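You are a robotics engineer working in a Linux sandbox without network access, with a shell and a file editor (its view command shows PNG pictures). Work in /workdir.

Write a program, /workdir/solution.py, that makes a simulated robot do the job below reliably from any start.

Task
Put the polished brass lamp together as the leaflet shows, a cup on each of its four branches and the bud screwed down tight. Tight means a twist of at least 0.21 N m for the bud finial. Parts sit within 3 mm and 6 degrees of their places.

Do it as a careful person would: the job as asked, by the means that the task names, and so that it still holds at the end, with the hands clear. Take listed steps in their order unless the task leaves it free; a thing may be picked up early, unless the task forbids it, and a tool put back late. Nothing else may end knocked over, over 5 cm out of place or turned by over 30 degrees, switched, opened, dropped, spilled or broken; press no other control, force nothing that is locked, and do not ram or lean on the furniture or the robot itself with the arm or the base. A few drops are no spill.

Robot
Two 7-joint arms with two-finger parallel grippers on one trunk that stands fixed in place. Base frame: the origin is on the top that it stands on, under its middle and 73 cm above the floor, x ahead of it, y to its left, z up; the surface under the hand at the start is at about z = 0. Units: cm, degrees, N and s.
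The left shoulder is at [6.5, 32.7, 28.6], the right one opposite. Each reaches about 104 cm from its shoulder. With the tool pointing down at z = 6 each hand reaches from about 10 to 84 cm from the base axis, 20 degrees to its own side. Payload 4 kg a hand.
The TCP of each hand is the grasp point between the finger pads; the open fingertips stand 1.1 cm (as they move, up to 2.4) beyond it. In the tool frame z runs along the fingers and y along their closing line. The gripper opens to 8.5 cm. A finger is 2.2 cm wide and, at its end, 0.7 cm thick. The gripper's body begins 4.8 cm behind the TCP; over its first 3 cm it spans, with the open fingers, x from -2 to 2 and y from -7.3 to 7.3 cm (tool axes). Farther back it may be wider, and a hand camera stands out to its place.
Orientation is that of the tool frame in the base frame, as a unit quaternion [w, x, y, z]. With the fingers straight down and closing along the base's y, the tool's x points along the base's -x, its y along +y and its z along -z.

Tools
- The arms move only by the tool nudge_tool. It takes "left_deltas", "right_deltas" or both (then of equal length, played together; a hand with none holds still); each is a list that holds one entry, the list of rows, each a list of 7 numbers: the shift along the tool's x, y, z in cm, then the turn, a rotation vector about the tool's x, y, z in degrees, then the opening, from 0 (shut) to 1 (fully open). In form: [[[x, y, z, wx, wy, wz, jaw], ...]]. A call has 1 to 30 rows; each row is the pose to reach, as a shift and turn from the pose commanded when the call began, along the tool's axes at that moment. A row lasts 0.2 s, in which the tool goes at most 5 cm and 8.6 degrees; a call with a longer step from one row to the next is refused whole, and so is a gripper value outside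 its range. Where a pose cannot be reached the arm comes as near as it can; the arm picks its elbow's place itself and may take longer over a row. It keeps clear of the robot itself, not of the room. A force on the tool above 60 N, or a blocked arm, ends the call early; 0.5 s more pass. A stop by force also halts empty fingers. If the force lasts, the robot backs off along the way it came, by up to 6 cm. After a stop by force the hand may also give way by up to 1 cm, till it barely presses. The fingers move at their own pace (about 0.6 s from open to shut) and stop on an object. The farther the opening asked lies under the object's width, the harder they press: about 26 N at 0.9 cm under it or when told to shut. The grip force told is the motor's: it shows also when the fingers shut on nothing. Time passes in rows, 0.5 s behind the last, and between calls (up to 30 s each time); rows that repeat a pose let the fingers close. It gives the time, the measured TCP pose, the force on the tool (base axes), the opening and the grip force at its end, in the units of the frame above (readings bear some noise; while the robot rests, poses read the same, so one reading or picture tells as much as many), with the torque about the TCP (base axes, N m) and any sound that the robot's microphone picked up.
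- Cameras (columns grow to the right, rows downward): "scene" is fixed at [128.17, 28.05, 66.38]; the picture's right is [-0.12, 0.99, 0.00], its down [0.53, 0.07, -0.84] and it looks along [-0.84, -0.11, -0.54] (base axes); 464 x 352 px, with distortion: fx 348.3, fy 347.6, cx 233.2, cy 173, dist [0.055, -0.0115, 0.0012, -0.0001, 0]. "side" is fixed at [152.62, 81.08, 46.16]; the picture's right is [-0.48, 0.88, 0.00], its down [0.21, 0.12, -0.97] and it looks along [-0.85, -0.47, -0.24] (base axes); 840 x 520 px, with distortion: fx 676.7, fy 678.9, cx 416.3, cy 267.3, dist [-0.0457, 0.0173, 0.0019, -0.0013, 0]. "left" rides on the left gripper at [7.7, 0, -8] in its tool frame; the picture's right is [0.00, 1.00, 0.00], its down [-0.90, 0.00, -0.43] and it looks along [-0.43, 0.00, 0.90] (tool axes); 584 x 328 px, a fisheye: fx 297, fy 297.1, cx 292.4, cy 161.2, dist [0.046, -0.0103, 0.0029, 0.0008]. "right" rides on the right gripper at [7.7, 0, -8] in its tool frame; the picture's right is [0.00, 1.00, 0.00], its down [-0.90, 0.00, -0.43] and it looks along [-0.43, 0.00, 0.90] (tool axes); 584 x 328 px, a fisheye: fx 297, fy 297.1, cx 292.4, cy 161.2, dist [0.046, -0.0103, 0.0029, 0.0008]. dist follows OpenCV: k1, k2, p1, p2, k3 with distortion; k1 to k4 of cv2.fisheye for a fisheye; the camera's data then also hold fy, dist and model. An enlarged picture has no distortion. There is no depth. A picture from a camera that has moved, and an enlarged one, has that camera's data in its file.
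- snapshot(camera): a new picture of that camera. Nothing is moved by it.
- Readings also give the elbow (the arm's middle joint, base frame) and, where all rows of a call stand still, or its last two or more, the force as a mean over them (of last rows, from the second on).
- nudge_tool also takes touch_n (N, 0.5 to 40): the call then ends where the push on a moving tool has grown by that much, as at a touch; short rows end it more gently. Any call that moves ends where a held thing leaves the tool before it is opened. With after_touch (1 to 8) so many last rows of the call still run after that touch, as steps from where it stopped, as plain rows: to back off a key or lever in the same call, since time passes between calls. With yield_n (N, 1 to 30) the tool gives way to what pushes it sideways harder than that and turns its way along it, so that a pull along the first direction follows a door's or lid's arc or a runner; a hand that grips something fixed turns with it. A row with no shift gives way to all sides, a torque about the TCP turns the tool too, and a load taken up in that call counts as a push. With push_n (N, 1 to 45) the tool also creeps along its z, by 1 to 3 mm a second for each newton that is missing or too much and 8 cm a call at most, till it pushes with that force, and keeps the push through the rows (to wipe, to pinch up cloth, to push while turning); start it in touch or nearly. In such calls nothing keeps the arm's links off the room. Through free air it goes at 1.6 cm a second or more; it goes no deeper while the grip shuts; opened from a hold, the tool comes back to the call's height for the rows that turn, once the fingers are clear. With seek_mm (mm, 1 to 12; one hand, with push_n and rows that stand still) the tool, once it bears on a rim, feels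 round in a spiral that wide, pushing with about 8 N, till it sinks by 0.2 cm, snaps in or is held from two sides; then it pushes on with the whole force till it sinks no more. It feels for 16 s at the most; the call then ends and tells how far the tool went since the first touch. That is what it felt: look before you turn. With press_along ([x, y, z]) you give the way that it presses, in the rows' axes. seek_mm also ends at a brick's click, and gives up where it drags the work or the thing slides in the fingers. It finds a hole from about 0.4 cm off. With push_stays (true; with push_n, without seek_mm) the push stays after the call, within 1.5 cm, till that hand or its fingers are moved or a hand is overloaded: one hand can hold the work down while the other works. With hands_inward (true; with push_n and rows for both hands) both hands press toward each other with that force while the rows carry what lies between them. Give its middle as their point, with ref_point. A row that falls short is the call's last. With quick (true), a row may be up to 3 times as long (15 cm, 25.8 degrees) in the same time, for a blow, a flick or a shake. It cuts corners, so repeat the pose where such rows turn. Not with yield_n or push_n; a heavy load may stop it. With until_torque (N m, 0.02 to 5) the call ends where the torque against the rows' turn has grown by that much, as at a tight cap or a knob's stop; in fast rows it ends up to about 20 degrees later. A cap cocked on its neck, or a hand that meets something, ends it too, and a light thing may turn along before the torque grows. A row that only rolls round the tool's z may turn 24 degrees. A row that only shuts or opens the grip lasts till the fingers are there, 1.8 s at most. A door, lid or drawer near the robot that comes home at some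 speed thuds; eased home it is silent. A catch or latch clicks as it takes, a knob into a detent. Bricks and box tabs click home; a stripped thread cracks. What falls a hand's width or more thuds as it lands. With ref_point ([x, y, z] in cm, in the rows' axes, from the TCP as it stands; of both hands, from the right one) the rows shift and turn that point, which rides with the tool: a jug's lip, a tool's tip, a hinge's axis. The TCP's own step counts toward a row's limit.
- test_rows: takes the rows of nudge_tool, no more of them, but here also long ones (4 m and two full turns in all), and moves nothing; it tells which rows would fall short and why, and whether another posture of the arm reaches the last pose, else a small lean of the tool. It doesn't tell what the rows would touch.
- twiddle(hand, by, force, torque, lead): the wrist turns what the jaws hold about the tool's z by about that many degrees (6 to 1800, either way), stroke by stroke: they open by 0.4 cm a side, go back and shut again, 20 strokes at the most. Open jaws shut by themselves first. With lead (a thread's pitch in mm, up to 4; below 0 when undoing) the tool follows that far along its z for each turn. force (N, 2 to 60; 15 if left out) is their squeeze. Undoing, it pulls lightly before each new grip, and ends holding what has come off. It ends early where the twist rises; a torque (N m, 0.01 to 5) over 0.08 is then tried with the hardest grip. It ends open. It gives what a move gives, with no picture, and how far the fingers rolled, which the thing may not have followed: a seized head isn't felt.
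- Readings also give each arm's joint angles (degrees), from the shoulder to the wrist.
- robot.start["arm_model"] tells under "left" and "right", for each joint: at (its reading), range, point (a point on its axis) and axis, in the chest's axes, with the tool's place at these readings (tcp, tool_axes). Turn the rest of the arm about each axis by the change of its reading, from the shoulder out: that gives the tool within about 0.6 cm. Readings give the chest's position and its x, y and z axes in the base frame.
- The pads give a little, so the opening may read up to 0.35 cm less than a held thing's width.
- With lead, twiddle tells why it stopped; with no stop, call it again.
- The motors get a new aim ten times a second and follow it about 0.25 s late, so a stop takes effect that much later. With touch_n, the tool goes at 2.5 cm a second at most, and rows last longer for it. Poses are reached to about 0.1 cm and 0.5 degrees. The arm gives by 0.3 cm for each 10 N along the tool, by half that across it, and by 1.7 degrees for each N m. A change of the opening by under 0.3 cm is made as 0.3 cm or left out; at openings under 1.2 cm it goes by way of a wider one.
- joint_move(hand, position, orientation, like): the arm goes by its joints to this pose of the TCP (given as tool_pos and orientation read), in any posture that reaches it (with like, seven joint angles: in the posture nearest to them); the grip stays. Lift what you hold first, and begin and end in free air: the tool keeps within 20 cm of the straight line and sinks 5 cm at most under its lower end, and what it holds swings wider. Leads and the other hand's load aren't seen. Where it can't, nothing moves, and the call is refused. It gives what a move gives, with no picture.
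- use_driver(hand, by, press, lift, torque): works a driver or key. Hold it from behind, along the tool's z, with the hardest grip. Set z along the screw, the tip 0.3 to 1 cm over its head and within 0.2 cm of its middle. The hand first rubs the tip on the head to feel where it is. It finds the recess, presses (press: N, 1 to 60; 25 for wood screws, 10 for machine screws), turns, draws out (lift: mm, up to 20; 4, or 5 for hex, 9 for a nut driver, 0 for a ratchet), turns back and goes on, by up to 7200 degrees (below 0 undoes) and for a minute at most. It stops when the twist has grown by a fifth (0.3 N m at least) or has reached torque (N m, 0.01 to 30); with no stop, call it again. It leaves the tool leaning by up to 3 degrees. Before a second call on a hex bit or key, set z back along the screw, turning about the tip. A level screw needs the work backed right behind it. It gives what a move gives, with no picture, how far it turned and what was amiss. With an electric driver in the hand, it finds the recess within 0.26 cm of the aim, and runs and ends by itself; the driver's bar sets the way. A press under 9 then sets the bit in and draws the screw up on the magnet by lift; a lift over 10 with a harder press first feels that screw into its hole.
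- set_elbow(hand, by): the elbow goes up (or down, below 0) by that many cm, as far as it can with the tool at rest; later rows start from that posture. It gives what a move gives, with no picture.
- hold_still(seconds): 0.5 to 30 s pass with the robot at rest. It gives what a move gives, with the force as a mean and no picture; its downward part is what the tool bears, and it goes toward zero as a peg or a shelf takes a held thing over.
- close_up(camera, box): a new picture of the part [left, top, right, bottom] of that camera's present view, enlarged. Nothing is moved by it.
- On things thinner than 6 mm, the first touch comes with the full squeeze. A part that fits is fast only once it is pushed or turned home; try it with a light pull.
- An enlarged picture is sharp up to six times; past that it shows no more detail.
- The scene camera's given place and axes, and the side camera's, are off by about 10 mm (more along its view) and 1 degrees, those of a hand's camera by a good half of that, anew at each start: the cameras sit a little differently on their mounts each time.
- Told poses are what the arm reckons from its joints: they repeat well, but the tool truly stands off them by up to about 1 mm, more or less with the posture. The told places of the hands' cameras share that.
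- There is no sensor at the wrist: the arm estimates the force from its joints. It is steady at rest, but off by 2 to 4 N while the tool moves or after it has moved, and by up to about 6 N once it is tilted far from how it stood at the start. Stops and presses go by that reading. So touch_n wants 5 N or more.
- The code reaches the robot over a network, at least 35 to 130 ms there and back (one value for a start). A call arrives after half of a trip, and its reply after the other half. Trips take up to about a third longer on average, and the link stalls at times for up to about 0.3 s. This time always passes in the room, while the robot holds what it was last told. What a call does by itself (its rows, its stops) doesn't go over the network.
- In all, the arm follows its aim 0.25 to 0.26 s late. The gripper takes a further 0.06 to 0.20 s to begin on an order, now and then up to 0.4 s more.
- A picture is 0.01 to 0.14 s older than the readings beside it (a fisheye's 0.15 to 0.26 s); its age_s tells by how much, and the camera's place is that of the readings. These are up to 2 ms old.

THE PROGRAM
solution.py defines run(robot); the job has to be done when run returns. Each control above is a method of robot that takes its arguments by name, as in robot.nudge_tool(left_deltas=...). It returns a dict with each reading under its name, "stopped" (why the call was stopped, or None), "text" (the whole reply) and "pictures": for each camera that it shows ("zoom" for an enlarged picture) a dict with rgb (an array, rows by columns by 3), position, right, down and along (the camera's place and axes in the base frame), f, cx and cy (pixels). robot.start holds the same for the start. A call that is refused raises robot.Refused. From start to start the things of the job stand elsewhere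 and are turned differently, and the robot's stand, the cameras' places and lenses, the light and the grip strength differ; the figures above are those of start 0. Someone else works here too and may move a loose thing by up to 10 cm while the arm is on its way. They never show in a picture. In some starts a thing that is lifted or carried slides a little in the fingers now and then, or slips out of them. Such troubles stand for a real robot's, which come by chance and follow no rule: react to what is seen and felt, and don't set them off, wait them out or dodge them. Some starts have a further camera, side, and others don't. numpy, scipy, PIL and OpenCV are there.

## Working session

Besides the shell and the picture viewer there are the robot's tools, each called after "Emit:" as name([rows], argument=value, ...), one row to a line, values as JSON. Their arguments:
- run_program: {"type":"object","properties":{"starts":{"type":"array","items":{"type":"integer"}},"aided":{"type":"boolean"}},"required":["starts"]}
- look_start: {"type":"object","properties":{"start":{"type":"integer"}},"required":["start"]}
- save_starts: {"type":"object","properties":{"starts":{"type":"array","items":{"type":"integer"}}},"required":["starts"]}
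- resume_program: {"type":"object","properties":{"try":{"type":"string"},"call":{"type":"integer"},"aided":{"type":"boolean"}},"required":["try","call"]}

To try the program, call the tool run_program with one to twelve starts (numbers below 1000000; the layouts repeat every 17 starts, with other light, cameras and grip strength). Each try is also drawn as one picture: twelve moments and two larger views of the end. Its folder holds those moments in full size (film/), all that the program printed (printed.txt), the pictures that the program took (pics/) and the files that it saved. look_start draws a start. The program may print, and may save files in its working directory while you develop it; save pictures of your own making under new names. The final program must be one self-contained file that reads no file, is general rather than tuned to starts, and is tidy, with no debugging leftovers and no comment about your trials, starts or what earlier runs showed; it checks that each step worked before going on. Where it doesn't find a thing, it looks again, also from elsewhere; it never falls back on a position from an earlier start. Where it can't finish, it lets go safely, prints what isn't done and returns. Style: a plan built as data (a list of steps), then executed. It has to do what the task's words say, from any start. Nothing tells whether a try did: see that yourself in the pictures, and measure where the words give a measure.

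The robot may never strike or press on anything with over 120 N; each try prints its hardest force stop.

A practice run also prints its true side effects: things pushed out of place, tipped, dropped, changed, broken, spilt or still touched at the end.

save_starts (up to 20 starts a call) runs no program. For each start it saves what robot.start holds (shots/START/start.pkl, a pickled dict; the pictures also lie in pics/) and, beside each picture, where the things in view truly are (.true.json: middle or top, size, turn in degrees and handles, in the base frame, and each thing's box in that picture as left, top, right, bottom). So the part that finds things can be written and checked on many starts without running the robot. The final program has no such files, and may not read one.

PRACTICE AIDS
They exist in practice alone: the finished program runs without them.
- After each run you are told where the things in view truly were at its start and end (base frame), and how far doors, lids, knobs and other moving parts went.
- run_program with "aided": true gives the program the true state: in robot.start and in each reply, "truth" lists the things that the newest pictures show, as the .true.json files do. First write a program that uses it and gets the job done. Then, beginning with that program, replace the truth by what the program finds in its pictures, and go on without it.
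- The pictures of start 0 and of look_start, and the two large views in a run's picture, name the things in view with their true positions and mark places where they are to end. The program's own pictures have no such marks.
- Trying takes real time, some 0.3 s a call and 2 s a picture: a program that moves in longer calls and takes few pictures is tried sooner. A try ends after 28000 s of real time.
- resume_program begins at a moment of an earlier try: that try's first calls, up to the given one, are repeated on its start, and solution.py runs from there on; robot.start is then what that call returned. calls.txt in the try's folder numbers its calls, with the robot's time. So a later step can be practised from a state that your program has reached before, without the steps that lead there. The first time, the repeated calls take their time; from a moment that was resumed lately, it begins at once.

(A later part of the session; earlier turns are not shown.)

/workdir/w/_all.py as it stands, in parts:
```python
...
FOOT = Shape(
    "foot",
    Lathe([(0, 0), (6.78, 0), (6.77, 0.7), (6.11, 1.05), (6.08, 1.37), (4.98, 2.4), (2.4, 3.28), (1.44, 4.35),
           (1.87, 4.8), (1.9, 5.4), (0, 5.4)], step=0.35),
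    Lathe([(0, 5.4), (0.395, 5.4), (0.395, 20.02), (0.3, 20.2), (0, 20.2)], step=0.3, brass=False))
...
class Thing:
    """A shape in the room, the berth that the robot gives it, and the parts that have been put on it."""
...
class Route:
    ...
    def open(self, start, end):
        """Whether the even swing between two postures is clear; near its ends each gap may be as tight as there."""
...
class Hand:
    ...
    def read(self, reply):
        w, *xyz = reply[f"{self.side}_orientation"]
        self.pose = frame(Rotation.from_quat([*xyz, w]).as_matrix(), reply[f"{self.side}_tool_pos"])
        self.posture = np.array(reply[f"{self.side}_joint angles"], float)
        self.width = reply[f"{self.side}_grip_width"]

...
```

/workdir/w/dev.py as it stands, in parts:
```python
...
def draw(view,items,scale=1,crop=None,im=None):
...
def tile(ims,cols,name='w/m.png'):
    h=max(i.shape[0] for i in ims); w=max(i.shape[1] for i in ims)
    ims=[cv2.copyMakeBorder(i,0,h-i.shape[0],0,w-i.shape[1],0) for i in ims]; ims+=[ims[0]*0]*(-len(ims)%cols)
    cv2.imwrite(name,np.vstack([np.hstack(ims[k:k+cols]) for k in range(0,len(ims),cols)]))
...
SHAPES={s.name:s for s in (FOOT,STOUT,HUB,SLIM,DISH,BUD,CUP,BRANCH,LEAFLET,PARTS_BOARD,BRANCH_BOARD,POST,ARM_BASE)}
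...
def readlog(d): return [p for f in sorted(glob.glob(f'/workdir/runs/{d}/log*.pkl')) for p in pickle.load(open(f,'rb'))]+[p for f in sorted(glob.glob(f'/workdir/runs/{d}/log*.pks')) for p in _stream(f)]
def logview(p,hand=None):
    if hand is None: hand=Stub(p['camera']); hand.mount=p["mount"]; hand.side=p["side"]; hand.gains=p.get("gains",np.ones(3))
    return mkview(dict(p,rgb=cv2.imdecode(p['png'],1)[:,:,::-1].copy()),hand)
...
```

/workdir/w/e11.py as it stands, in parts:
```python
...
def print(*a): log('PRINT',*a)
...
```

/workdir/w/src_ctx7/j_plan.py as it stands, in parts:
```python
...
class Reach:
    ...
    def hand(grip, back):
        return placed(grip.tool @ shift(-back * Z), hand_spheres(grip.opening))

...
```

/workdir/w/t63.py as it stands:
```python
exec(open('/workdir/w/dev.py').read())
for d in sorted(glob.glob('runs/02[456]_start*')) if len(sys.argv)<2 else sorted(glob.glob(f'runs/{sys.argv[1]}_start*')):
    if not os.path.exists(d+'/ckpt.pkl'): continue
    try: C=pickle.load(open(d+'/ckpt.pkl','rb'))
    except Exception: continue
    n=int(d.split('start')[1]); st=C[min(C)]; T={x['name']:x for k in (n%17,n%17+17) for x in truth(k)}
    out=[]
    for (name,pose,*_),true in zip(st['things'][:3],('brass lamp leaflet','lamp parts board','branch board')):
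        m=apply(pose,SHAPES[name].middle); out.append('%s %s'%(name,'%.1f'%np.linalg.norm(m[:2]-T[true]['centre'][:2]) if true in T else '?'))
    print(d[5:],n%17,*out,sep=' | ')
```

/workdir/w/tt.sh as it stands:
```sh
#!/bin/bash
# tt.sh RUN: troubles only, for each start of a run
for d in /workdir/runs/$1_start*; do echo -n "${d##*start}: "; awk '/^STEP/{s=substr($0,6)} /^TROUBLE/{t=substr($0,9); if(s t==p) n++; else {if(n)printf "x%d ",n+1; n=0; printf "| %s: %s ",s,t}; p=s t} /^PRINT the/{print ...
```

Emit:
run_program(starts=[102,103,105,106,126,700016,700003,51013,108])

```text
start 102: the program ran to its end; ended at 1515 s after 728 calls; force stops 0; side effects: none; picture: runs/030_start102/film.png
truly, at the start (base frame, cm): lamp foot middle [32.4, 10.4, 10.1], turned -60.0 degrees; stout lamp stem middle [40.2, 36.6, 2.8], turned -137.0 degrees; branch hub middle [46.6, 26.8, 1.9], turned 115.0 degrees; slim lamp stem middle [54.7, 24.0, 3.3], turned 35.0 degrees; crown dish middle [51.6, 43.2, 2.0], turned 41.0 degrees; lamp branch middle [4.6, -12.8, 2.7], turned -136.0 degrees; lamp branch middle [17.9, -22.5, 1.2], turned -157.0 degrees; lamp branch middle [18.4, -12.0, 2.7], turned -77.0 degrees; lamp branch middle [25.7, -7.9, 1.3], turned 125.0 degrees; wick cup middle [53.3, 31.4, 2.2], turned 41.0 degrees; wick cup middle [59.3, 36.6, 2.2], turned 41.0 degrees; wick cup middle [61.8, 20.1, 1.4], turned -133.0 degrees; wick cup middle [67.1, 32.7, 2.2], turned 55.0 degrees; bud finial middle [48.8, 35.5, 2.0], turned 77.0 degrees; brass lamp leaflet middle [36.9, 57.4, 13.3], turned 47.0 degrees; lamp parts board middle [52.0, 32.1, 0.4], turned 41.0 degrees
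truly, at the end (base frame, cm): lamp foot middle [32.4, 10.4, 10.1], turned -60.0 degrees; stout lamp stem middle [32.4, 10.5, 7.4], turned -157.0 degrees; branch hub middle [32.4, 10.4, 10.5], turned 60.0 degrees; slim lamp stem middle [32.5, 10.4, 14.1], turned 5.0 degrees; crown dish middle [32.5, 10.5, 17.8], turned -67.0 degrees; lamp branch middle [35.3, 15.4, 12.3], turned 60.0 degrees; lamp branch middle [27.4, 13.2, 12.3], turned 150.0 degrees; lamp branch middle [37.5, 7.5, 12.3], turned -30.0 degrees; lamp branch middle [29.6, 5.4, 12.3], turned -120.0 degrees; wick cup middle [40.5, 5.7, 15.2], turned -18.0 degrees; wick cup middle [37.1, 18.5, 15.2], turned 41.0 degrees; wick cup middle [27.8, 2.3, 15.2], turned -178.0 degrees; wick cup middle [24.3, 15.0, 15.2], turned -35.0 degrees; bud finial middle [32.4, 10.4, 21.6], turned -170.0 degrees; brass lamp leaflet middle [36.9, 57.4, 13.3], turned 47.0 degrees

start 103: the program ran to its end; ended at 1516 s after 731 calls; force stops 0; side effects: none; picture: runs/030_start103/film.png
truly, at the start (base frame, cm): lamp foot middle [25.2, 3.5, 10.1], turned -175.0 degrees; stout lamp stem middle [40.3, -18.4, 2.8], turned -92.0 degrees; branch hub middle [28.8, -17.3, 1.9], turned -76.0 degrees; slim lamp stem middle [36.2, -25.9, 3.3], turned 31.0 degrees; crown dish middle [38.8, -34.3, 2.0], turned -92.0 degrees; lamp branch middle [15.1, 42.1, 1.1], turned -16.0 degrees; lamp branch middle [33.4, 41.4, 1.2], turned 162.0 degrees; lamp branch middle [16.9, 16.0, 1.2], turned 39.0 degrees; lamp branch middle [32.6, 17.9, 2.7], turned -94.0 degrees; wick cup middle [29.2, -25.3, 2.2], turned -54.0 degrees; wick cup middle [28.8, -35.5, 2.2], turned -92.0 degrees; wick cup middle [14.1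, -28.9, 1.7], turned -90.0 degrees; wick cup middle [20.8, -35.3, 2.2], turned -92.0 degrees; bud finial middle [42.6, -27.4, 2.0], turned -88.0 degrees; brass lamp leaflet middle [57.6, -21.9, 13.3], turned -93.0 degrees; lamp parts board middle [30.5, -27.1, 0.4], turned -92.0 degrees
truly, at the end (base frame, cm): lamp foot middle [25.2, 3.5, 10.1], turned -175.0 degrees; stout lamp stem middle [25.3, 3.5, 7.4], turned -52.0 degrees; branch hub middle [25.2, 3.6, 10.5], turned -30.0 degrees; slim lamp stem middle [25.2, 3.5, 14.1], turned 0.0 degrees; crown dish middle [25.2, 3.5, 17.8], turned -91.0 degrees; lamp branch middle [30.3, 0.7, 12.3], turned -30.0 degrees; lamp branch middle [22.4, -1.5, 12.3], turned -120.0 degrees; lamp branch middle [20.2, 6.5, 12.3], turned 150.0 degrees; lamp branch middle [28.1, 8.6, 12.3], turned 60.0 degrees; wick cup middle [29.9, 11.6, 15.2], turned -69.0 degrees; wick cup middle [20.6, -4.5, 15.2], turned -121.0 degrees; wick cup middle [33.3, -1.2, 15.2], turned -29.0 degrees; wick cup middle [17.2, 8.3, 15.2], turned -146.0 degrees; bud finial middle [25.2, 3.5, 21.6], turned -9.0 degrees

start 105: the program ran to its end; ended at 2110 s after 1057 calls; force stops 0; side effects: none; picture: runs/030_start105/film.png
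truly, at the start (base frame, cm): lamp foot middle [31.8, 14.2, 10.1], turned -89.0 degrees; stout lamp stem middle [38.2, 37.3, 2.8], turned -111.0 degrees; branch hub middle [43.1, 28.5, 1.9], turned 50.0 degrees; slim lamp stem middle [57.0, 17.8, 3.3], turned 82.0 degrees; crown dish middle [53.6, 45.5, 2.0], turned 138.0 degrees; lamp branch middle [9.8, -20.5, 2.1], turned -143.0 degrees; lamp branch middle [17.0, -22.5, 1.2], turned 7.0 degrees; lamp branch middle [14.1, 4.0, 0.7], turned -38.0 degrees; lamp branch middle [30.2, -10.3, 1.2], turned 25.0 degrees; wick cup middle [54.1, 31.5, 2.2], turned 45.0 degrees; wick cup middle [61.4, 38.7, 2.2], turned -108.0 degrees; wick cup middle [58.7, 25.2, 2.2], turned -172.0 degrees; wick cup middle [65.4, 31.5, 2.2], turned 45.0 degrees; bud finial middle [46.3, 35.7, 3.4], turned 45.0 degrees; brass lamp leaflet middle [33.5, 55.7, 13.3], turned 46.0 degrees; branch board middle [19.5, -11.6, 1.3], turned -45.0 degrees
truly, at the end (base frame, cm): lamp foot middle [31.9, 14.2, 10.1], turned -89.0 degrees; stout lamp stem middle [31.9, 14.2, 7.4], turned -120.0 degrees; branch hub middle [31.9, 14.1, 10.5], turned 76.0 degrees; slim lamp stem middle [31.9, 14.1, 14.1], turned 38.0 degrees; crown dish middle [31.9, 14.2, 17.8], turned 48.0 degrees; lamp branch middle [26.3, 15.6, 12.3], turned 166.0 degrees; lamp branch middle [37.5, 12.7, 12.3], turned -14.0 degrees; lamp branch middle [30.5, 8.5, 12.3], turned -104.0 degrees; lamp branch middle [33.4, 19.7, 12.3], turned 76.0 degrees; wick cup middle [34.3, 23.1, 15.2], turned 32.0 degrees; wick cup middle [40.9, 11.8, 15.2], turned -154.0 degrees; wick cup middle [22.9, 16.5, 15.2], turned 124.0 degrees; wick cup middle [29.5, 5.1, 15.2], turned 31.0 degrees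; bud finial middle [31.9, 14.2, 21.6], turned 11.0 degrees; brass lamp leaflet middle [33.5, 55.7, 13.3], turned 46.0 degrees

start 106: the program ran to its end; ended at 1608 s after 831 calls; force stops 0; side effects: none; picture: runs/030_start106/film.png
truly, at the start (base frame, cm): lamp foot middle [28.2, -18.8, 10.1], turned 161.0 degrees; stout lamp stem middle [43.1, -35.8, 2.8], turned 163.0 degrees; branch hub middle [29.8, -34.3, 1.9], turned -43.0 degrees; slim lamp stem middle [16.7, -36.2, 3.3], turned -174.0 degrees; crown dish middle [39.0, -52.0, 2.0], turned -90.0 degrees; lamp branch middle [21.8, 7.9, 1.5], turned -62.0 degrees; lamp branch middle [30.8, 3.8, 2.5], turned 82.0 degrees; lamp branch middle [22.1, 19.9, 1.2], turned -133.0 degrees; lamp branch middle [45.5, -14.7, 0.7], turned -179.0 degrees; wick cup middle [29.0, -45.5, 2.2], turned -90.0 degrees; wick cup middle [29.0, -53.5, 2.2], turned -90.0 degrees; wick cup middle [21.0, -45.5, 2.2], turned -90.0 degrees; wick cup middle [20.1, -52.5, 2.2], turned -169.0 degrees; bud finial middle [22.2, -38.0, 2.0], turned -104.0 degrees; brass lamp leaflet middle [59.0, -41.7, 13.3], turned -95.0 degrees; lamp parts board middle [30.5, -45.0, 0.4], turned -90.0 degrees
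truly, at the end (base frame, cm): lamp foot middle [28.2, -18.8, 10.1], turned 161.0 degrees; stout lamp stem middle [28.2, -18.8, 7.4], turned -167.0 degrees; branch hub middle [28.2, -18.7, 10.5], turned -75.0 degrees; slim lamp stem middle [28.2, -18.7, 14.1], turned 172.0 degrees; crown dish middle [28.2, -18.8, 17.8], turned 29.0 degrees; lamp branch middle [26.6, -13.2, 12.3], turned 105.0 degrees; lamp branch middle [33.8, -17.2, 12.3], turned 15.0 degrees; lamp branch middle [22.6, -20.2, 12.3], turned -165.0 degrees; lamp branch middle [29.8, -24.3, 12.3], turned -75.0 degrees; wick cup middle [37.2, -16.3, 15.2], turned -72.0 degrees; wick cup middle [25.7, -9.7, 15.2], turned -89.0 degrees; wick cup middle [19.2, -21.1, 15.2], turned -122.0 degrees; wick cup middle [30.8, -27.7, 15.2], turned -166.0 degrees; bud finial middle [28.2, -18.8, 21.6], turned 118.0 degrees

start 126: the program ran to its end; ended at 1411 s after 710 calls; force stops 0; side effects: none; picture: runs/030_start126/film.png
truly, at the start (base frame, cm): lamp foot middle [17.1, -1.1, 10.1], turned 90.0 degrees; stout lamp stem middle [16.2, -14.5, 2.4], turned -122.0 degrees; branch hub middle [32.4, -16.3, 1.9], turned -98.0 degrees; slim lamp stem middle [23.0, -14.9, 3.3], turned -98.0 degrees; crown dish middle [41.0, -35.7, 2.0], turned 93.0 degrees; lamp branch middle [16.0, 35.1, 1.5], turned 94.0 degrees; lamp branch middle [17.6, 19.2, 1.5], turned -105.0 degrees; lamp branch middle [32.8, 17.8, 2.1], turned -63.0 degrees; lamp branch middle [20.0, 51.0, 0.7], turned -55.0 degrees; wick cup middle [31.2, -27.2, 2.2], turned 16.0 degrees; wick cup middle [27.8, -33.3, 2.2], turned -98.0 degrees; wick cup middle [18.1, -23.7, 2.2], turned -33.0 degrees; wick cup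 middle [16.7, -34.4, 2.2], turned -46.0 degrees; bud finial middle [42.0, -23.6, 2.0], turned 155.0 degrees; brass lamp leaflet middle [59.3, -26.0, 13.3], turned -85.0 degrees; lamp parts board middle [30.6, -25.1, 0.4], turned -98.0 degrees
truly, at the end (base frame, cm): lamp foot middle [17.1, -1.1, 10.1], turned 90.0 degrees; stout lamp stem middle [17.1, -1.1, 7.4], turned -108.0 degrees; branch hub middle [17.2, -1.2, 10.5], turned -135.0 degrees; slim lamp stem middle [17.1, -1.2, 14.1], turned -99.0 degrees; crown dish middle [17.2, -1.1, 17.8], turned -178.0 degrees; lamp branch middle [13.1, -5.3, 12.3], turned -135.0 degrees; lamp branch middle [13.1, 2.9, 12.3], turned 135.0 degrees; lamp branch middle [21.2, 3.0, 12.3], turned 45.0 degrees; lamp branch middle [21.3, -5.2, 12.3], turned -45.0 degrees; wick cup middle [10.5, 5.5, 15.2], turned -50.0 degrees; wick cup middle [10.6, -7.8, 15.2], turned -173.0 degrees; wick cup middle [23.8, 5.5, 15.2], turned 14.0 degrees; wick cup middle [23.8, -7.7, 15.2], turned -75.0 degrees; bud finial middle [17.1, -1.1, 21.6], turned -73.0 degrees

start 700016: the program ran to its end; ended at 1491 s after 708 calls; force stops 0; side effects: none; picture: runs/030_start700016/film.png
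truly, at the start (base frame, cm): lamp foot middle [17.1, -1.1, 10.1], turned 90.0 degrees; stout lamp stem middle [16.2, -14.5, 2.4], turned -122.0 degrees; branch hub middle [32.4, -16.3, 1.9], turned -98.0 degrees; slim lamp stem middle [23.0, -14.9, 3.3], turned -98.0 degrees; crown dish middle [41.0, -35.7, 2.0], turned 93.0 degrees; lamp branch middle [16.0, 35.2, 1.5], turned 94.0 degrees; lamp branch middle [17.6, 19.2, 1.5], turned -105.0 degrees; lamp branch middle [32.8, 17.8, 2.1], turned -63.0 degrees; lamp branch middle [20.0, 51.0, 0.7], turned -55.0 degrees; wick cup middle [31.2, -27.2, 2.2], turned 16.0 degrees; wick cup middle [27.8, -33.3, 2.2], turned -98.0 degrees; wick cup middle [18.1, -23.7, 2.2], turned -33.0 degrees; wick cup middle [16.7, -34.4, 2.2], turned -46.0 degrees; bud finial middle [42.0, -23.6, 2.0], turned 155.0 degrees; brass lamp leaflet middle [59.3, -26.0, 13.3], turned -85.0 degrees; lamp parts board middle [30.6, -25.1, 0.4], turned -98.0 degrees
truly, at the end (base frame, cm): lamp foot middle [17.1, -1.1, 10.1], turned 90.0 degrees; stout lamp stem middle [17.1, -1.1, 7.4], turned -107.0 degrees; branch hub middle [17.1, -1.2, 10.5], turned -135.0 degrees; slim lamp stem middle [17.1, -1.1, 14.1], turned -84.0 degrees; crown dish middle [17.1, -1.1, 17.8], turned -162.0 degrees; lamp branch middle [13.0, 2.9, 12.3], turned 135.0 degrees; lamp branch middle [21.2, 2.9, 12.3], turned 45.0 degrees; lamp branch middle [21.2, -5.3, 12.3], turned -45.0 degrees; lamp branch middle [13.0, -5.3, 12.3], turned -135.0 degrees; wick cup middle [23.7, 5.4, 15.2], turned 39.0 degrees; wick cup middle [10.5, -7.8, 15.2], turned -91.0 degrees; wick cup middle [23.7, -7.7, 15.2], turned -46.0 degrees; wick cup middle [10.5, 5.4, 15.2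], turned -86.0 degrees; bud finial middle [17.1, -1.1, 21.6], turned -73.0 degrees

start 700003: the program ran to its end; ended at 1484 s after 718 calls; force stops 0; side effects: none; picture: runs/030_start700003/film.png
truly, at the start (base frame, cm): lamp foot middle [19.3, 2.8, 10.1], turned 110.0 degrees; stout lamp stem middle [44.0, -16.1, 2.8], turned -179.0 degrees; branch hub middle [29.4, -15.9, 1.9], turned 125.0 degrees; slim lamp stem middle [13.5, -37.4, 1.2], turned 89.0 degrees; crown dish middle [41.0, -34.7, 2.0], turned -155.0 degrees; lamp branch middle [18.8, 27.9, 1.2], turned -131.0 degrees; lamp branch middle [20.4, 41.6, 1.5], turned 152.0 degrees; lamp branch middle [20.7, 36.0, 2.7], turned 146.0 degrees; lamp branch middle [36.2, 41.2, 1.1], turned -123.0 degrees; wick cup middle [31.1, -27.7, 2.2], turned -89.0 degrees; wick cup middle [23.9, -36.5, 2.2], turned -10.0 degrees; wick cup middle [13.8, -18.8, 1.7], turned 139.0 degrees; wick cup middle [21.5, -27.2, 2.2], turned -26.0 degrees; bud finial middle [37.5, -23.0, 3.4], turned -90.0 degrees; brass lamp leaflet middle [60.3, -23.0, 13.3], turned -93.0 degrees; lamp parts board middle [30.5, -25.0, 0.4], turned -90.0 degrees
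truly, at the end (base frame, cm): lamp foot middle [19.3, 2.8, 10.1], turned 110.0 degrees; stout lamp stem middle [19.2, 2.8, 7.4], turned -134.0 degrees; branch hub middle [19.2, 2.8, 10.5], turned 135.0 degrees; slim lamp stem middle [19.3, 2.9, 14.1], turned 127.0 degrees; crown dish middle [19.3, 2.9, 17.8], turned -65.0 degrees; lamp branch middle [15.1, 6.9, 12.3], turned 135.0 degrees; lamp branch middle [23.3, -1.3, 12.3], turned -45.0 degrees; lamp branch middle [23.3, 6.9, 12.3], turned 45.0 degrees; lamp branch middle [15.1, -1.3, 12.3], turned -135.0 degrees; wick cup middle [12.6, 9.4, 15.2], turned -148.0 degrees; wick cup middle [12.7, -3.9, 15.2], turned -53.0 degrees; wick cup middle [25.9, -3.7, 15.2], turned 141.0 degrees; wick cup middle [25.8, 9.4, 15.2], turned -37.0 degrees; bud finial middle [19.3, 2.8, 21.6], turned -81.0 degrees

start 51013: the program ran to its end; ended at 1658 s after 799 calls; force stops 0; side effects: none; picture: runs/030_start51013/film.png
truly, at the start (base frame, cm): lamp foot middle [37.2, 5.5, 10.1], turned -126.0 degrees; stout lamp stem middle [34.1, 33.0, 2.8], turned -59.0 degrees; branch hub middle [39.5, 28.0, 1.9], turned 43.0 degrees; slim lamp stem middle [43.9, 22.6, 3.3], turned -35.0 degrees; crown dish middle [45.0, 47.9, 2.0], turned -163.0 degrees; lamp branch middle [-11.5, -6.6, 0.7], turned 38.0 degrees; lamp branch middle [2.7, -22.0, 1.1], turned 28.0 degrees; lamp branch middle [25.6, -4.5, 1.2], turned 179.0 degrees; lamp branch middle [12.7, 2.6, 1.2], turned 28.0 degrees; wick cup middle [47.8, 33.0, 2.2], turned 43.0 degrees; wick cup middle [53.7, 38.4, 2.2], turned 43.0 degrees; wick cup middle [50.2, 24.0, 2.2], turned -135.0 degrees; wick cup middle [61.1, 24.8, 1.7],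 turned -11.0 degrees; bud finial middle [38.3, 39.1, 2.0], turned 123.0 degrees; brass lamp leaflet middle [29.5, 56.6, 13.3], turned 45.0 degrees; lamp parts board middle [46.4, 33.7, 0.4], turned 43.0 degrees
truly, at the end (base frame, cm): lamp foot middle [37.2, 5.5, 10.1], turned -126.0 degrees; stout lamp stem middle [37.3, 5.5, 7.4], turned -116.0 degrees; branch hub middle [37.2, 5.5, 10.5], turned 60.0 degrees; slim lamp stem middle [37.3, 5.5, 14.1], turned -66.0 degrees; crown dish middle [37.2, 5.6, 17.8], turned 83.0 degrees; lamp branch middle [42.2, 2.6, 12.3], turned -30.0 degrees; lamp branch middle [40.1, 10.5, 12.3], turned 60.0 degrees; lamp branch middle [34.4, 0.4, 12.3], turned -120.0 degrees; lamp branch middle [32.2, 8.4, 12.3], turned 150.0 degrees; wick cup middle [29.2, 10.1, 15.2], turned -18.0 degrees; wick cup middle [32.6, -2.6, 15.2], turned 13.0 degrees; wick cup middle [41.9, 13.5, 15.2], turned -152.0 degrees; wick cup middle [45.3, 0.8, 15.2], turned -115.0 degrees; bud finial middle [37.2, 5.5, 21.6], turned -53.0 degrees; brass lamp leaflet middle [29.5, 56.6, 13.3], turned 45.0 degrees

start 108: the program ran to its end; ended at 1657 s after 799 calls; force stops 0; side effects: none; picture: runs/030_start108/film.png
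truly, at the start (base frame, cm): lamp foot middle [19.8, 4.9, 10.1], turned 175.0 degrees; stout lamp stem middle [41.7, -19.1, 2.8], turned 6.0 degrees; branch hub middle [28.5, -16.9, 1.9], turned -28.0 degrees; slim lamp stem middle [17.6, -17.4, 3.3], turned 158.0 degrees; crown dish middle [37.2, -36.3, 2.0], turned -84.0 degrees; lamp branch middle [33.9, 37.3, 2.1], turned -60.0 degrees; lamp branch middle [21.9, 35.0, 1.5], turned 176.0 degrees; lamp branch middle [18.5, 23.8, 1.5], turned 144.0 degrees; lamp branch middle [26.8, 45.2, 1.1], turned 150.0 degrees; wick cup middle [28.3, -26.9, 2.2], turned -88.0 degrees; wick cup middle [28.5, -34.9, 2.2], turned -88.0 degrees; wick cup middle [20.3, -27.2, 2.2], turned -88.0 degrees; wick cup middle [20.6, -35.2, 2.2], turned -88.0 degrees; bud finial middle [36.8, -24.2, 3.4], turned -88.0 degrees; brass lamp leaflet middle [57.2, -24.9, 13.3], turned -88.0 degrees; lamp parts board middle [29.8, -26.4, 0.4], turned -88.0 degrees
truly, at the end (base frame, cm): lamp foot middle [19.8, 5.0, 10.1], turned 175.0 degrees; stout lamp stem middle [19.8, 4.9, 7.4], turned -38.0 degrees; branch hub middle [19.8, 5.0, 10.5], turned -30.0 degrees; slim lamp stem middle [19.8, 4.9, 14.1], turned 164.0 degrees; crown dish middle [19.8, 4.9, 17.8], turned -92.0 degrees; lamp branch middle [22.7, 10.0, 12.3], turned 60.0 degrees; lamp branch middle [16.9, -0.1, 12.3], turned -120.0 degrees; lamp branch middle [14.8, 7.9, 12.3], turned 150.0 degrees; lamp branch middle [24.8, 2.0, 12.3], turned -30.0 degrees; wick cup middle [24.4, 13.1, 15.2], turned -28.0 degrees; wick cup middle [27.8, 0.3, 15.2], turned -49.0 degrees; wick cup middle [11.7, 9.6, 15.2], turned -138.0 degrees; wick cup middle [15.1, -3.1, 15.2], turned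 65.0 degrees; bud finial middle [19.8, 5.0, 21.6], turned -159.0 degrees
```

```bash
cd /workdir; w/tt.sh 030 1200; grep -a leant runs/030_*/trace.txt | cut -c1-220; python w/t63.py 030; grep -a -h "fixture\|calibrated" runs/030_start105/trace.txt | cut -c1-150; grep -a -c thud runs/030_*/trace.txt | tr '\n' ' '
```

```text
102: | hub: hub is not seen in fingers | branch 2: left arm has no way to its grip || refused 1  ALL DONE real 2704 cpu 189 MB 350
103: | hub: hub has left fingers | cup 2: push -0.08 | cup 2: cup has turned in fingers || refused 1  ALL DONE real 2639 cpu 153 MB 362
105: | hub: push 0.02 | branch 3: branch has left fingers | cup 2: foot is not where it was x8 || refused 10  ALL DONE real 3568 cpu 188 MB 390
106: | slim stem: slim stem has left fingers | slim stem: slim stem has shifted || refused 19  ALL DONE real 2798 cpu 146 MB 359
108: | branch 3: branch has turned in fingers | branch 3: branch is not where it was | cup 3: cup is not seen in fingers || refused 5  ALL DONE real 2849 cpu 164 MB 346
126: | cup 1: cup has shifted || refused 0  ALL DONE real 2469 cpu 144 MB 342
51013: | hub: push 0.03 || refused 10  ALL DONE real 2921 cpu 180 MB 365
700003: | cup 4: left arm has no way to its grip || refused 3  ALL DONE real 2558 cpu 132 MB 358
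700016: | cup 1: cup has shifted || refused 2  ALL DONE real 2604 cpu 163 MB 349
030_start102 | 0 | leaflet 0.1 | parts board 0.1 | branch board ?
030_start103 | 1 | leaflet 0.2 | parts board 0.1 | branch board ?
030_start105 | 3 | leaflet 0.1 | parts board 0.1 | branch board ?
030_start106 | 4 | leaflet 0.1 | parts board 0.1 | branch board ?
030_start108 | 6 | leaflet 0.2 | parts board 0.2 | branch board ?
030_start126 | 7 | leaflet 0.4 | parts board 0.1 | branch board ?
030_start51013 | 13 | leaflet 0.2 | parts board 0.3 | branch board ?
030_start700003 | 11 | leaflet 0.3 | parts board 0.0 | branch board 0.1
030_start700016 | 7 | leaflet 0.5 | parts board 0.0 | branch board ?
      fixture foot [0.33]
      fixture leaflet [0.41]
      fixture parts board [0.38 0.38 0.38]
      fixture branch board [0.34 0.34 0.19 0.19]
      calibrated 14 14 14 [ 0.1   0.17 -0.08  0.61 -0.41 -0.23  0.23 -0.15 -0.49  0.24 -0.67 -0.17 31.85 14.13]
      fixture foot [0.48]
      fixture leaflet [0.42]
      fixture parts board [0.42 0.42]
      fixture branch board [0.46 0.46 0.24 0.24]
runs/030_start102/trace.txt:0 runs/030_start103/trace.txt:0 runs/030_start105/trace.txt:0 runs/030_start106/trace.txt:0 runs/030_start108/trace.txt:0 runs/030_start126/trace.txt:0 runs/030_start51013/trace.txt:0 runs/030_start700003/trace.txt:0 runs/030_start700016/trace.txt:0 
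```

```bash
cd /workdir && awk '/^STEP cup 2/{p=1} /^STEP cup 3/{p=0} p' runs/030_start105/trace.txt | grep -a -v '^   #\|^PRINT\|^CHECK' | cut -c1-150 | awk 'NR<=26 || NR>=62' | head -60
```

```text
STEP cup 2
   take left (58.69 25.14 0.80) z[0.00 0.00 1.00] x[1.00 0.00 -0.00] lean 15 w 4.3 cost 1.1 tool [-0.07 -0.25 -0.97]
      locate cup [-0.06  0.09 -0.03 -0.43  0.13 -0.  ] support 0.72 brass 0.85 [58.63 25.23  0.77] v 158
      locate cup [-0.    0.    0.   -0.33  0.17  0.  ] support 0.64 brass 0.87 [58.63 25.24  0.8 ] v 159
      measure 1 cup [-0.05  0.03  0.02  0.04  0.29  0.01] support 0.67 [58.6  25.32  7.74] v 160
      measure 1 cup [-0.01 -0.03  0.   -0.22 -0.12 -0.06] support 0.58 [22.92 16.26 23.68] v 161
      locate foot [ 0.13  0.06 -0.   -0.    0.   -0.03] support 0.23 brass 0.63 [31.92 14.09  0.01] v 162
TROUBLE the foot is not where it was
      lamp support 0.32 (31.87 14.26 0.02) z[-0.00 0.00 1.00] x[1.00 0.01 0.00]
      crown [-0.2  -0.14 -0.01 -0.03 -0.24  0.12] support 0.42 v 167
      measure 1 cup [-0.06  0.    0.15  0.11  1.81  0.03] support 0.57 [22.96 16.29 23.56] v 168
      locate foot [ 0.06 -0.14 -0.   -0.    0.   -0.02] support 0.22 brass 0.63 [31.93 14.12  0.02] v 169
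TROUBLE the foot is not where it was
      lamp support 0.34 (31.87 14.25 0.04) z[-0.00 0.00 1.00] x[1.00 0.04 0.00]
      crown [ 0.03  0.   -0.02 -0.08 -0.   -1.35] support 0.44 v 174
      measure 1 cup [0.03 0.03 0.01 0.13 0.03 0.03] support 0.59 [23.02 16.29 23.68] v 175
      locate foot [ 0.06 -0.16 -0.   -0.   -0.    0.01] support 0.24 brass 0.63 [31.93 14.09  0.04] v 176
TROUBLE the foot is not where it was
      lamp support 0.33 (31.85 14.23 0.05) z[-0.00 0.00 1.00] x[1.00 0.05 0.00]
      crown [-0.   -0.01 -0.01  0.01  0.04 -0.86] support 0.45 v 181
      measure 1 cup [-0.14 -0.04  0.22 -0.08  1.91 -0.02] support 0.58 [23.01 16.21 23.5 ] v 182
      locate foot [ 0.09 -0.13 -0.   -0.   -0.    0.  ] support 0.23 brass 0.63 [31.94 14.11  0.05] v 183
TROUBLE the foot is not where it was
      lamp support 0.33 (31.85 14.23 0.06) z[0.00 -0.00 1.00] x[1.00 0.04 -0.00]
      crown [ 0.02  0.   -0.01 -0.03  0.02  0.88] support 0.44 v 188
      measure 1 cup [-0.01  0.05 -0.02  0.22 -0.05  0.04] support 0.58 [23.12 16.27 23.71] v 189
      home? [0.06 0.01]
   seated [ 0.  0.  0. -0. -0.  0.]
```

```bash
cd /workdir && awk '/^STEP cup 2/{p=1} /^STEP cup 3/{p=0} p' runs/030_start105/trace.txt | grep -a 'locate foot' | cut -c1-150 | tail -3; cat > w/t76.py <<'E'
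exec(open('/workdir/w/dev.py').read())
P=readlog('030_start105'); ims=[]
for k in (162,):
    v=logview(P[k]); T=[Thing(SHAPES[n],q) for n,q in P[k]['things']]; foot=next(t for t in T if t.shape is FOOT)
    ims.append(cv2.resize(v.rgb[:,:,::-1],None,fx=700/v.size[0],fy=700/v.size[0])); ims.append(draw(v,[(FOOT,foot.pose)],700))
tile(ims,2)
E
python w/t76.py
```

```text
      locate foot [ 0.04 -0.16 -0.   -0.02  0.    0.08] support 0.52 brass 0.90 [31.94 14.1   0.11] v 218
      locate foot [-0.01 -0.01 -0.03 -0.49  0.11 -0.01] support 0.41 brass 1.00 [31.93 14.08  0.08] v 220
      locate foot [-0.08  0.   -0.04 -0.2   0.15  0.  ] support 0.43 brass 0.96 [31.86 14.1   0.07] v 222
```

View /workdir/w/m.png

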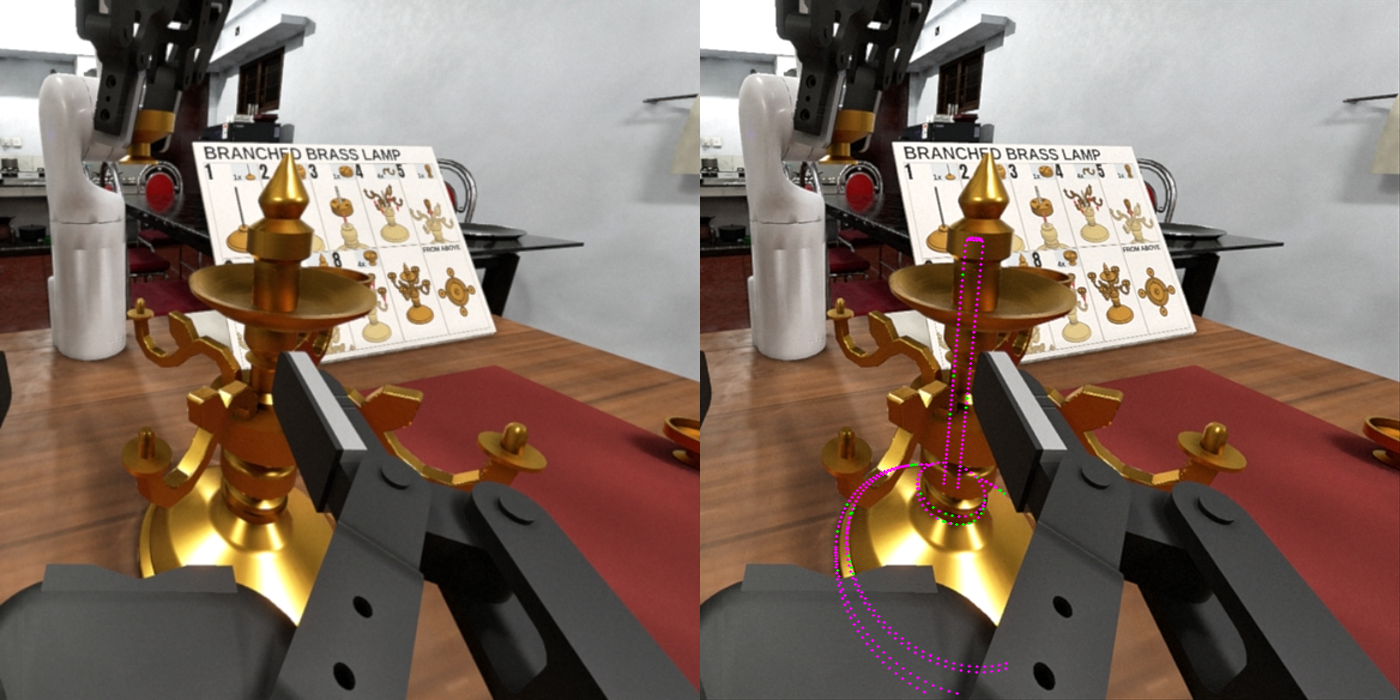

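```bash
cd /workdir && grep -n "def fingers" -B3 -A16 src/*.py | grep -v "^src/[dg]_" | cut -d- -f3- | cut -c1-130; grep -n "def box" -A6 src/*.py | cut -c1-140; grep -n "def hand_spheres" -A16 src/e_room.py | cut -c1-130; grep -n "merged(" src/*.py | cut -c1-160
```

```text
@lru_cache(maxsize=24)
src/c_parts.py:62:def fingers(width):
    """Both fingers with their links, in the tool's frame."""
    y, tip = width / 2, fingertip(width)
    knuckle = (5.7 + 0.141 * width, -5.5 - 0.36 * width)
    pad = [(y, tip), (y, tip - 3.8), (y + 1.3, tip - 3.8), (y + 1.3, tip - 1.1), (y + 1.15, tip - 0.65),
           (y + 0.7, tip - 0.65), (y + 0.7, tip)]
    links = [(y + 0.1, tip - 3.8), (y + 0.1, tip - 4.9), (0.7, -8.4), (knuckle[0] - 1, knuckle[1] - 0.8), knuckle,
             (y + 2.75, tip - 4.4), (y + 1.3, tip - 3.5)]
    pieces = Prism(pad, 2.2, step=0.6, brass=False), Prism(links, 3.2, step=0.6, brass=False)
    return Shape("fingers", *(piece.moved(turn(side * Z)) for side in (90, -90) for piece in pieces))




133:def hand_spheres(width):
134-    """The fingers, the gripper, its camera and the wrist, in the tool's frame."""
135-    y, tip = width / 2, fingertip(width)
136-    rim = [(0, 0), (0.7, 0), (0, 0.7), (1.15, 0.65), *product((0, 1.3), (1.4, 2.1, 2.9, 3.7))]
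137-    knuckle = (4.5 + 0.141 * width, -5.3 - 0.36 * width)
138-    finger = [[(x, y + out, tip - back, 0) for x in (-1.1, -0.37, 0.37, 1.1) for out, back in rim]]
139-    for x in (-0.5, 0.5):
140-        finger += [chain((x, y + 1.5, tip - 4.8), (x, *knuckle), 1.4, 3), [(x, 1.2 + y / 2, -6.3, 1.4)]]
141-    finger = np.concatenate(finger)
142-    return np.concatenate([
143-        finger, finger * (1, -1, 1, 1),
144-        *(chain((x, -2.4, -5.9), (x, 2.4, -5.9), 1.1, 5) for x in (-1, 0, 1)),
145-        chain((0, 0, -10.6), (0, 0, -15), 3.9, 3), chain((0, 0, -18), (0, 0, -26), 4.7, 4), [(0, 0, -31, 5.8)],
146-        chain((-3.8, 0, -9), (-3.8, 0, -10.5), 1.9, 2), chain((4.5, 0, -11.5), (7.6, 0, -9.2), 2.2, 3),
147-        chain((5.3, -3, -14), (5.3, 3, -14), 2.3, 3)])
148-
149-
src/e_room.py:53:def merged(base, others):
src/i_survey.py:124:    crown, screens = merged(hub, hub.riders), scene.things(hub, *hub.riders, *scene.fixtures)
src/i_survey.py:138:    scene.floor, column, views = HIGH, merged(foot, foot.riders), []
src/k_skills.py:255:    column = Thing(merged(foot, foot.riders), foot.pose)
```

```bash
cd /workdir && grep -n "^class Prism" -A32 src/b_shapes.py | cut -c1-130; cat > w/t76.py <<'E'
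exec(open('/workdir/w/dev.py').read())
P=readlog('030_start105'); v=logview(P[162]); k=v.size[0]/700
back=v.hand.camera@v.hand.mount
for px in ((45,567),(105,567),(140,578),(175,567),(232,567),(238,590),(300,628),(0,603)):
    d=back[:3,:3]@np.r_[(np.array(px)*k-v.centre)/v.f,1]; o=back[:3,3]
    print(px,[(o+d*(x-o[0])/d[0]).round(2).tolist() for x in (1.0,1.5,2,3)])
E
python w/t76.py
```

```text
112:class Prism(Piece):
113-    """A counter-clockwise polygon in x and z, drawn out evenly to both sides along y."""
114-
115-    def __init__(self, corners, thickness, pose=np.eye(4), step=0.22, brass=True):
116-        self.section, self.half = Outline(corners), thickness / 2
117-        line, side = self.section.walk(step)
118-        rim, along, out, corner, normal = (np.insert(v, 1, 0, axis=1) for v in (
119-            line, unit(self.section.sides[side]), self.section.normals[side], self.section.corners,
120-            self.section.normals))
121-        creases = [np.stack([rim + s * self.half * Y, along, out, 0 * out + s * Y], axis=1) for s in (1, -1)]
122-        depths = np.linspace(-self.half, self.half, int(thickness / step) + 2)
123-        sharp = np.sum(normal * np.roll(normal, 1, axis=0), axis=1) < 0.6
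124-        creases += [np.stack([corner + y * Y, 0 * corner + Y, normal, np.roll(normal, 1, axis=0)], axis=1)[sharp]
125-                    for y in depths[1:-1]]
126-        grid = np.array(list(product(np.arange(corner[:, 0].min(), corner[:, 0].max(), step), [0],
127-                                     np.arange(corner[:, 2].min(), corner[:, 2].max(), step))))
128-        face = grid[self.section.distance(grid[:, 0], grid[:, 2]) < 0]
129-        skin = [np.r_[rim, corner] + y * Y for y in depths] + [face + self.half * Y, face - self.half * Y]
130-        self.place(pose, np.concatenate(skin), np.concatenate(creases), brass)
131-
132-    def own_distance(self, p):
133-        return np.maximum(self.section.distance(p[..., 0], p[..., 2]), abs(p[..., 1]) - self.half)
134-
135-
136-def block(low, high, **options):
137-    (x0, y0, z0), (x1, y1, z1) = low, high
138-    return Prism([(x0, z0), (x1, z0), (x1, z1), (x0, z1)], y1 - y0, shift((y0 + y1) / 2 * Y), **options)
139-
140-
141-class Marks:
142-    """Straight edges that can be seen from one side only."""
143-
144-    def __init__(self, segments, side, count=5):
(45, 567) [[1.0, -1.54, -4.9], [1.5, -1.42, -5.15], [2.0, -1.31, -5.39], [3.0, -1.08, -5.89]]
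(105, 567) [[1.0, -0.54, -4.88], [1.5, -0.5, -5.13], [2.0, -0.45, -5.38], [3.0, -0.36, -5.88]]
(140, 578) [[1.0, 0.04, -5.03], [1.5, 0.04, -5.27], [2.0, 0.05, -5.51], [3.0, 0.05, -5.99]]
(175, 567) [[1.0, 0.62, -4.87], [1.5, 0.58, -5.12], [2.0, 0.54, -5.37], [3.0, 0.47, -5.87]]
(232, 567) [[1.0, 1.56, -4.86], [1.5, 1.46, -5.11], [2.0, 1.35, -5.36], [3.0, 1.15, -5.86]]
(238, 590) [[1.0, 1.59, -5.18], [1.5, 1.48, -5.41], [2.0, 1.38, -5.63], [3.0, 1.17, -6.09]]
(300, 628) [[1.0, 2.39, -5.63], [1.5, 2.23, -5.83], [2.0, 2.07, -6.03], [3.0, 1.74, -6.42]]
(0, 603) [[1.0, -2.11, -5.39], [1.5, -1.96, -5.6], [2.0, -1.8, -5.82], [3.0, -1.49, -6.24]]
```

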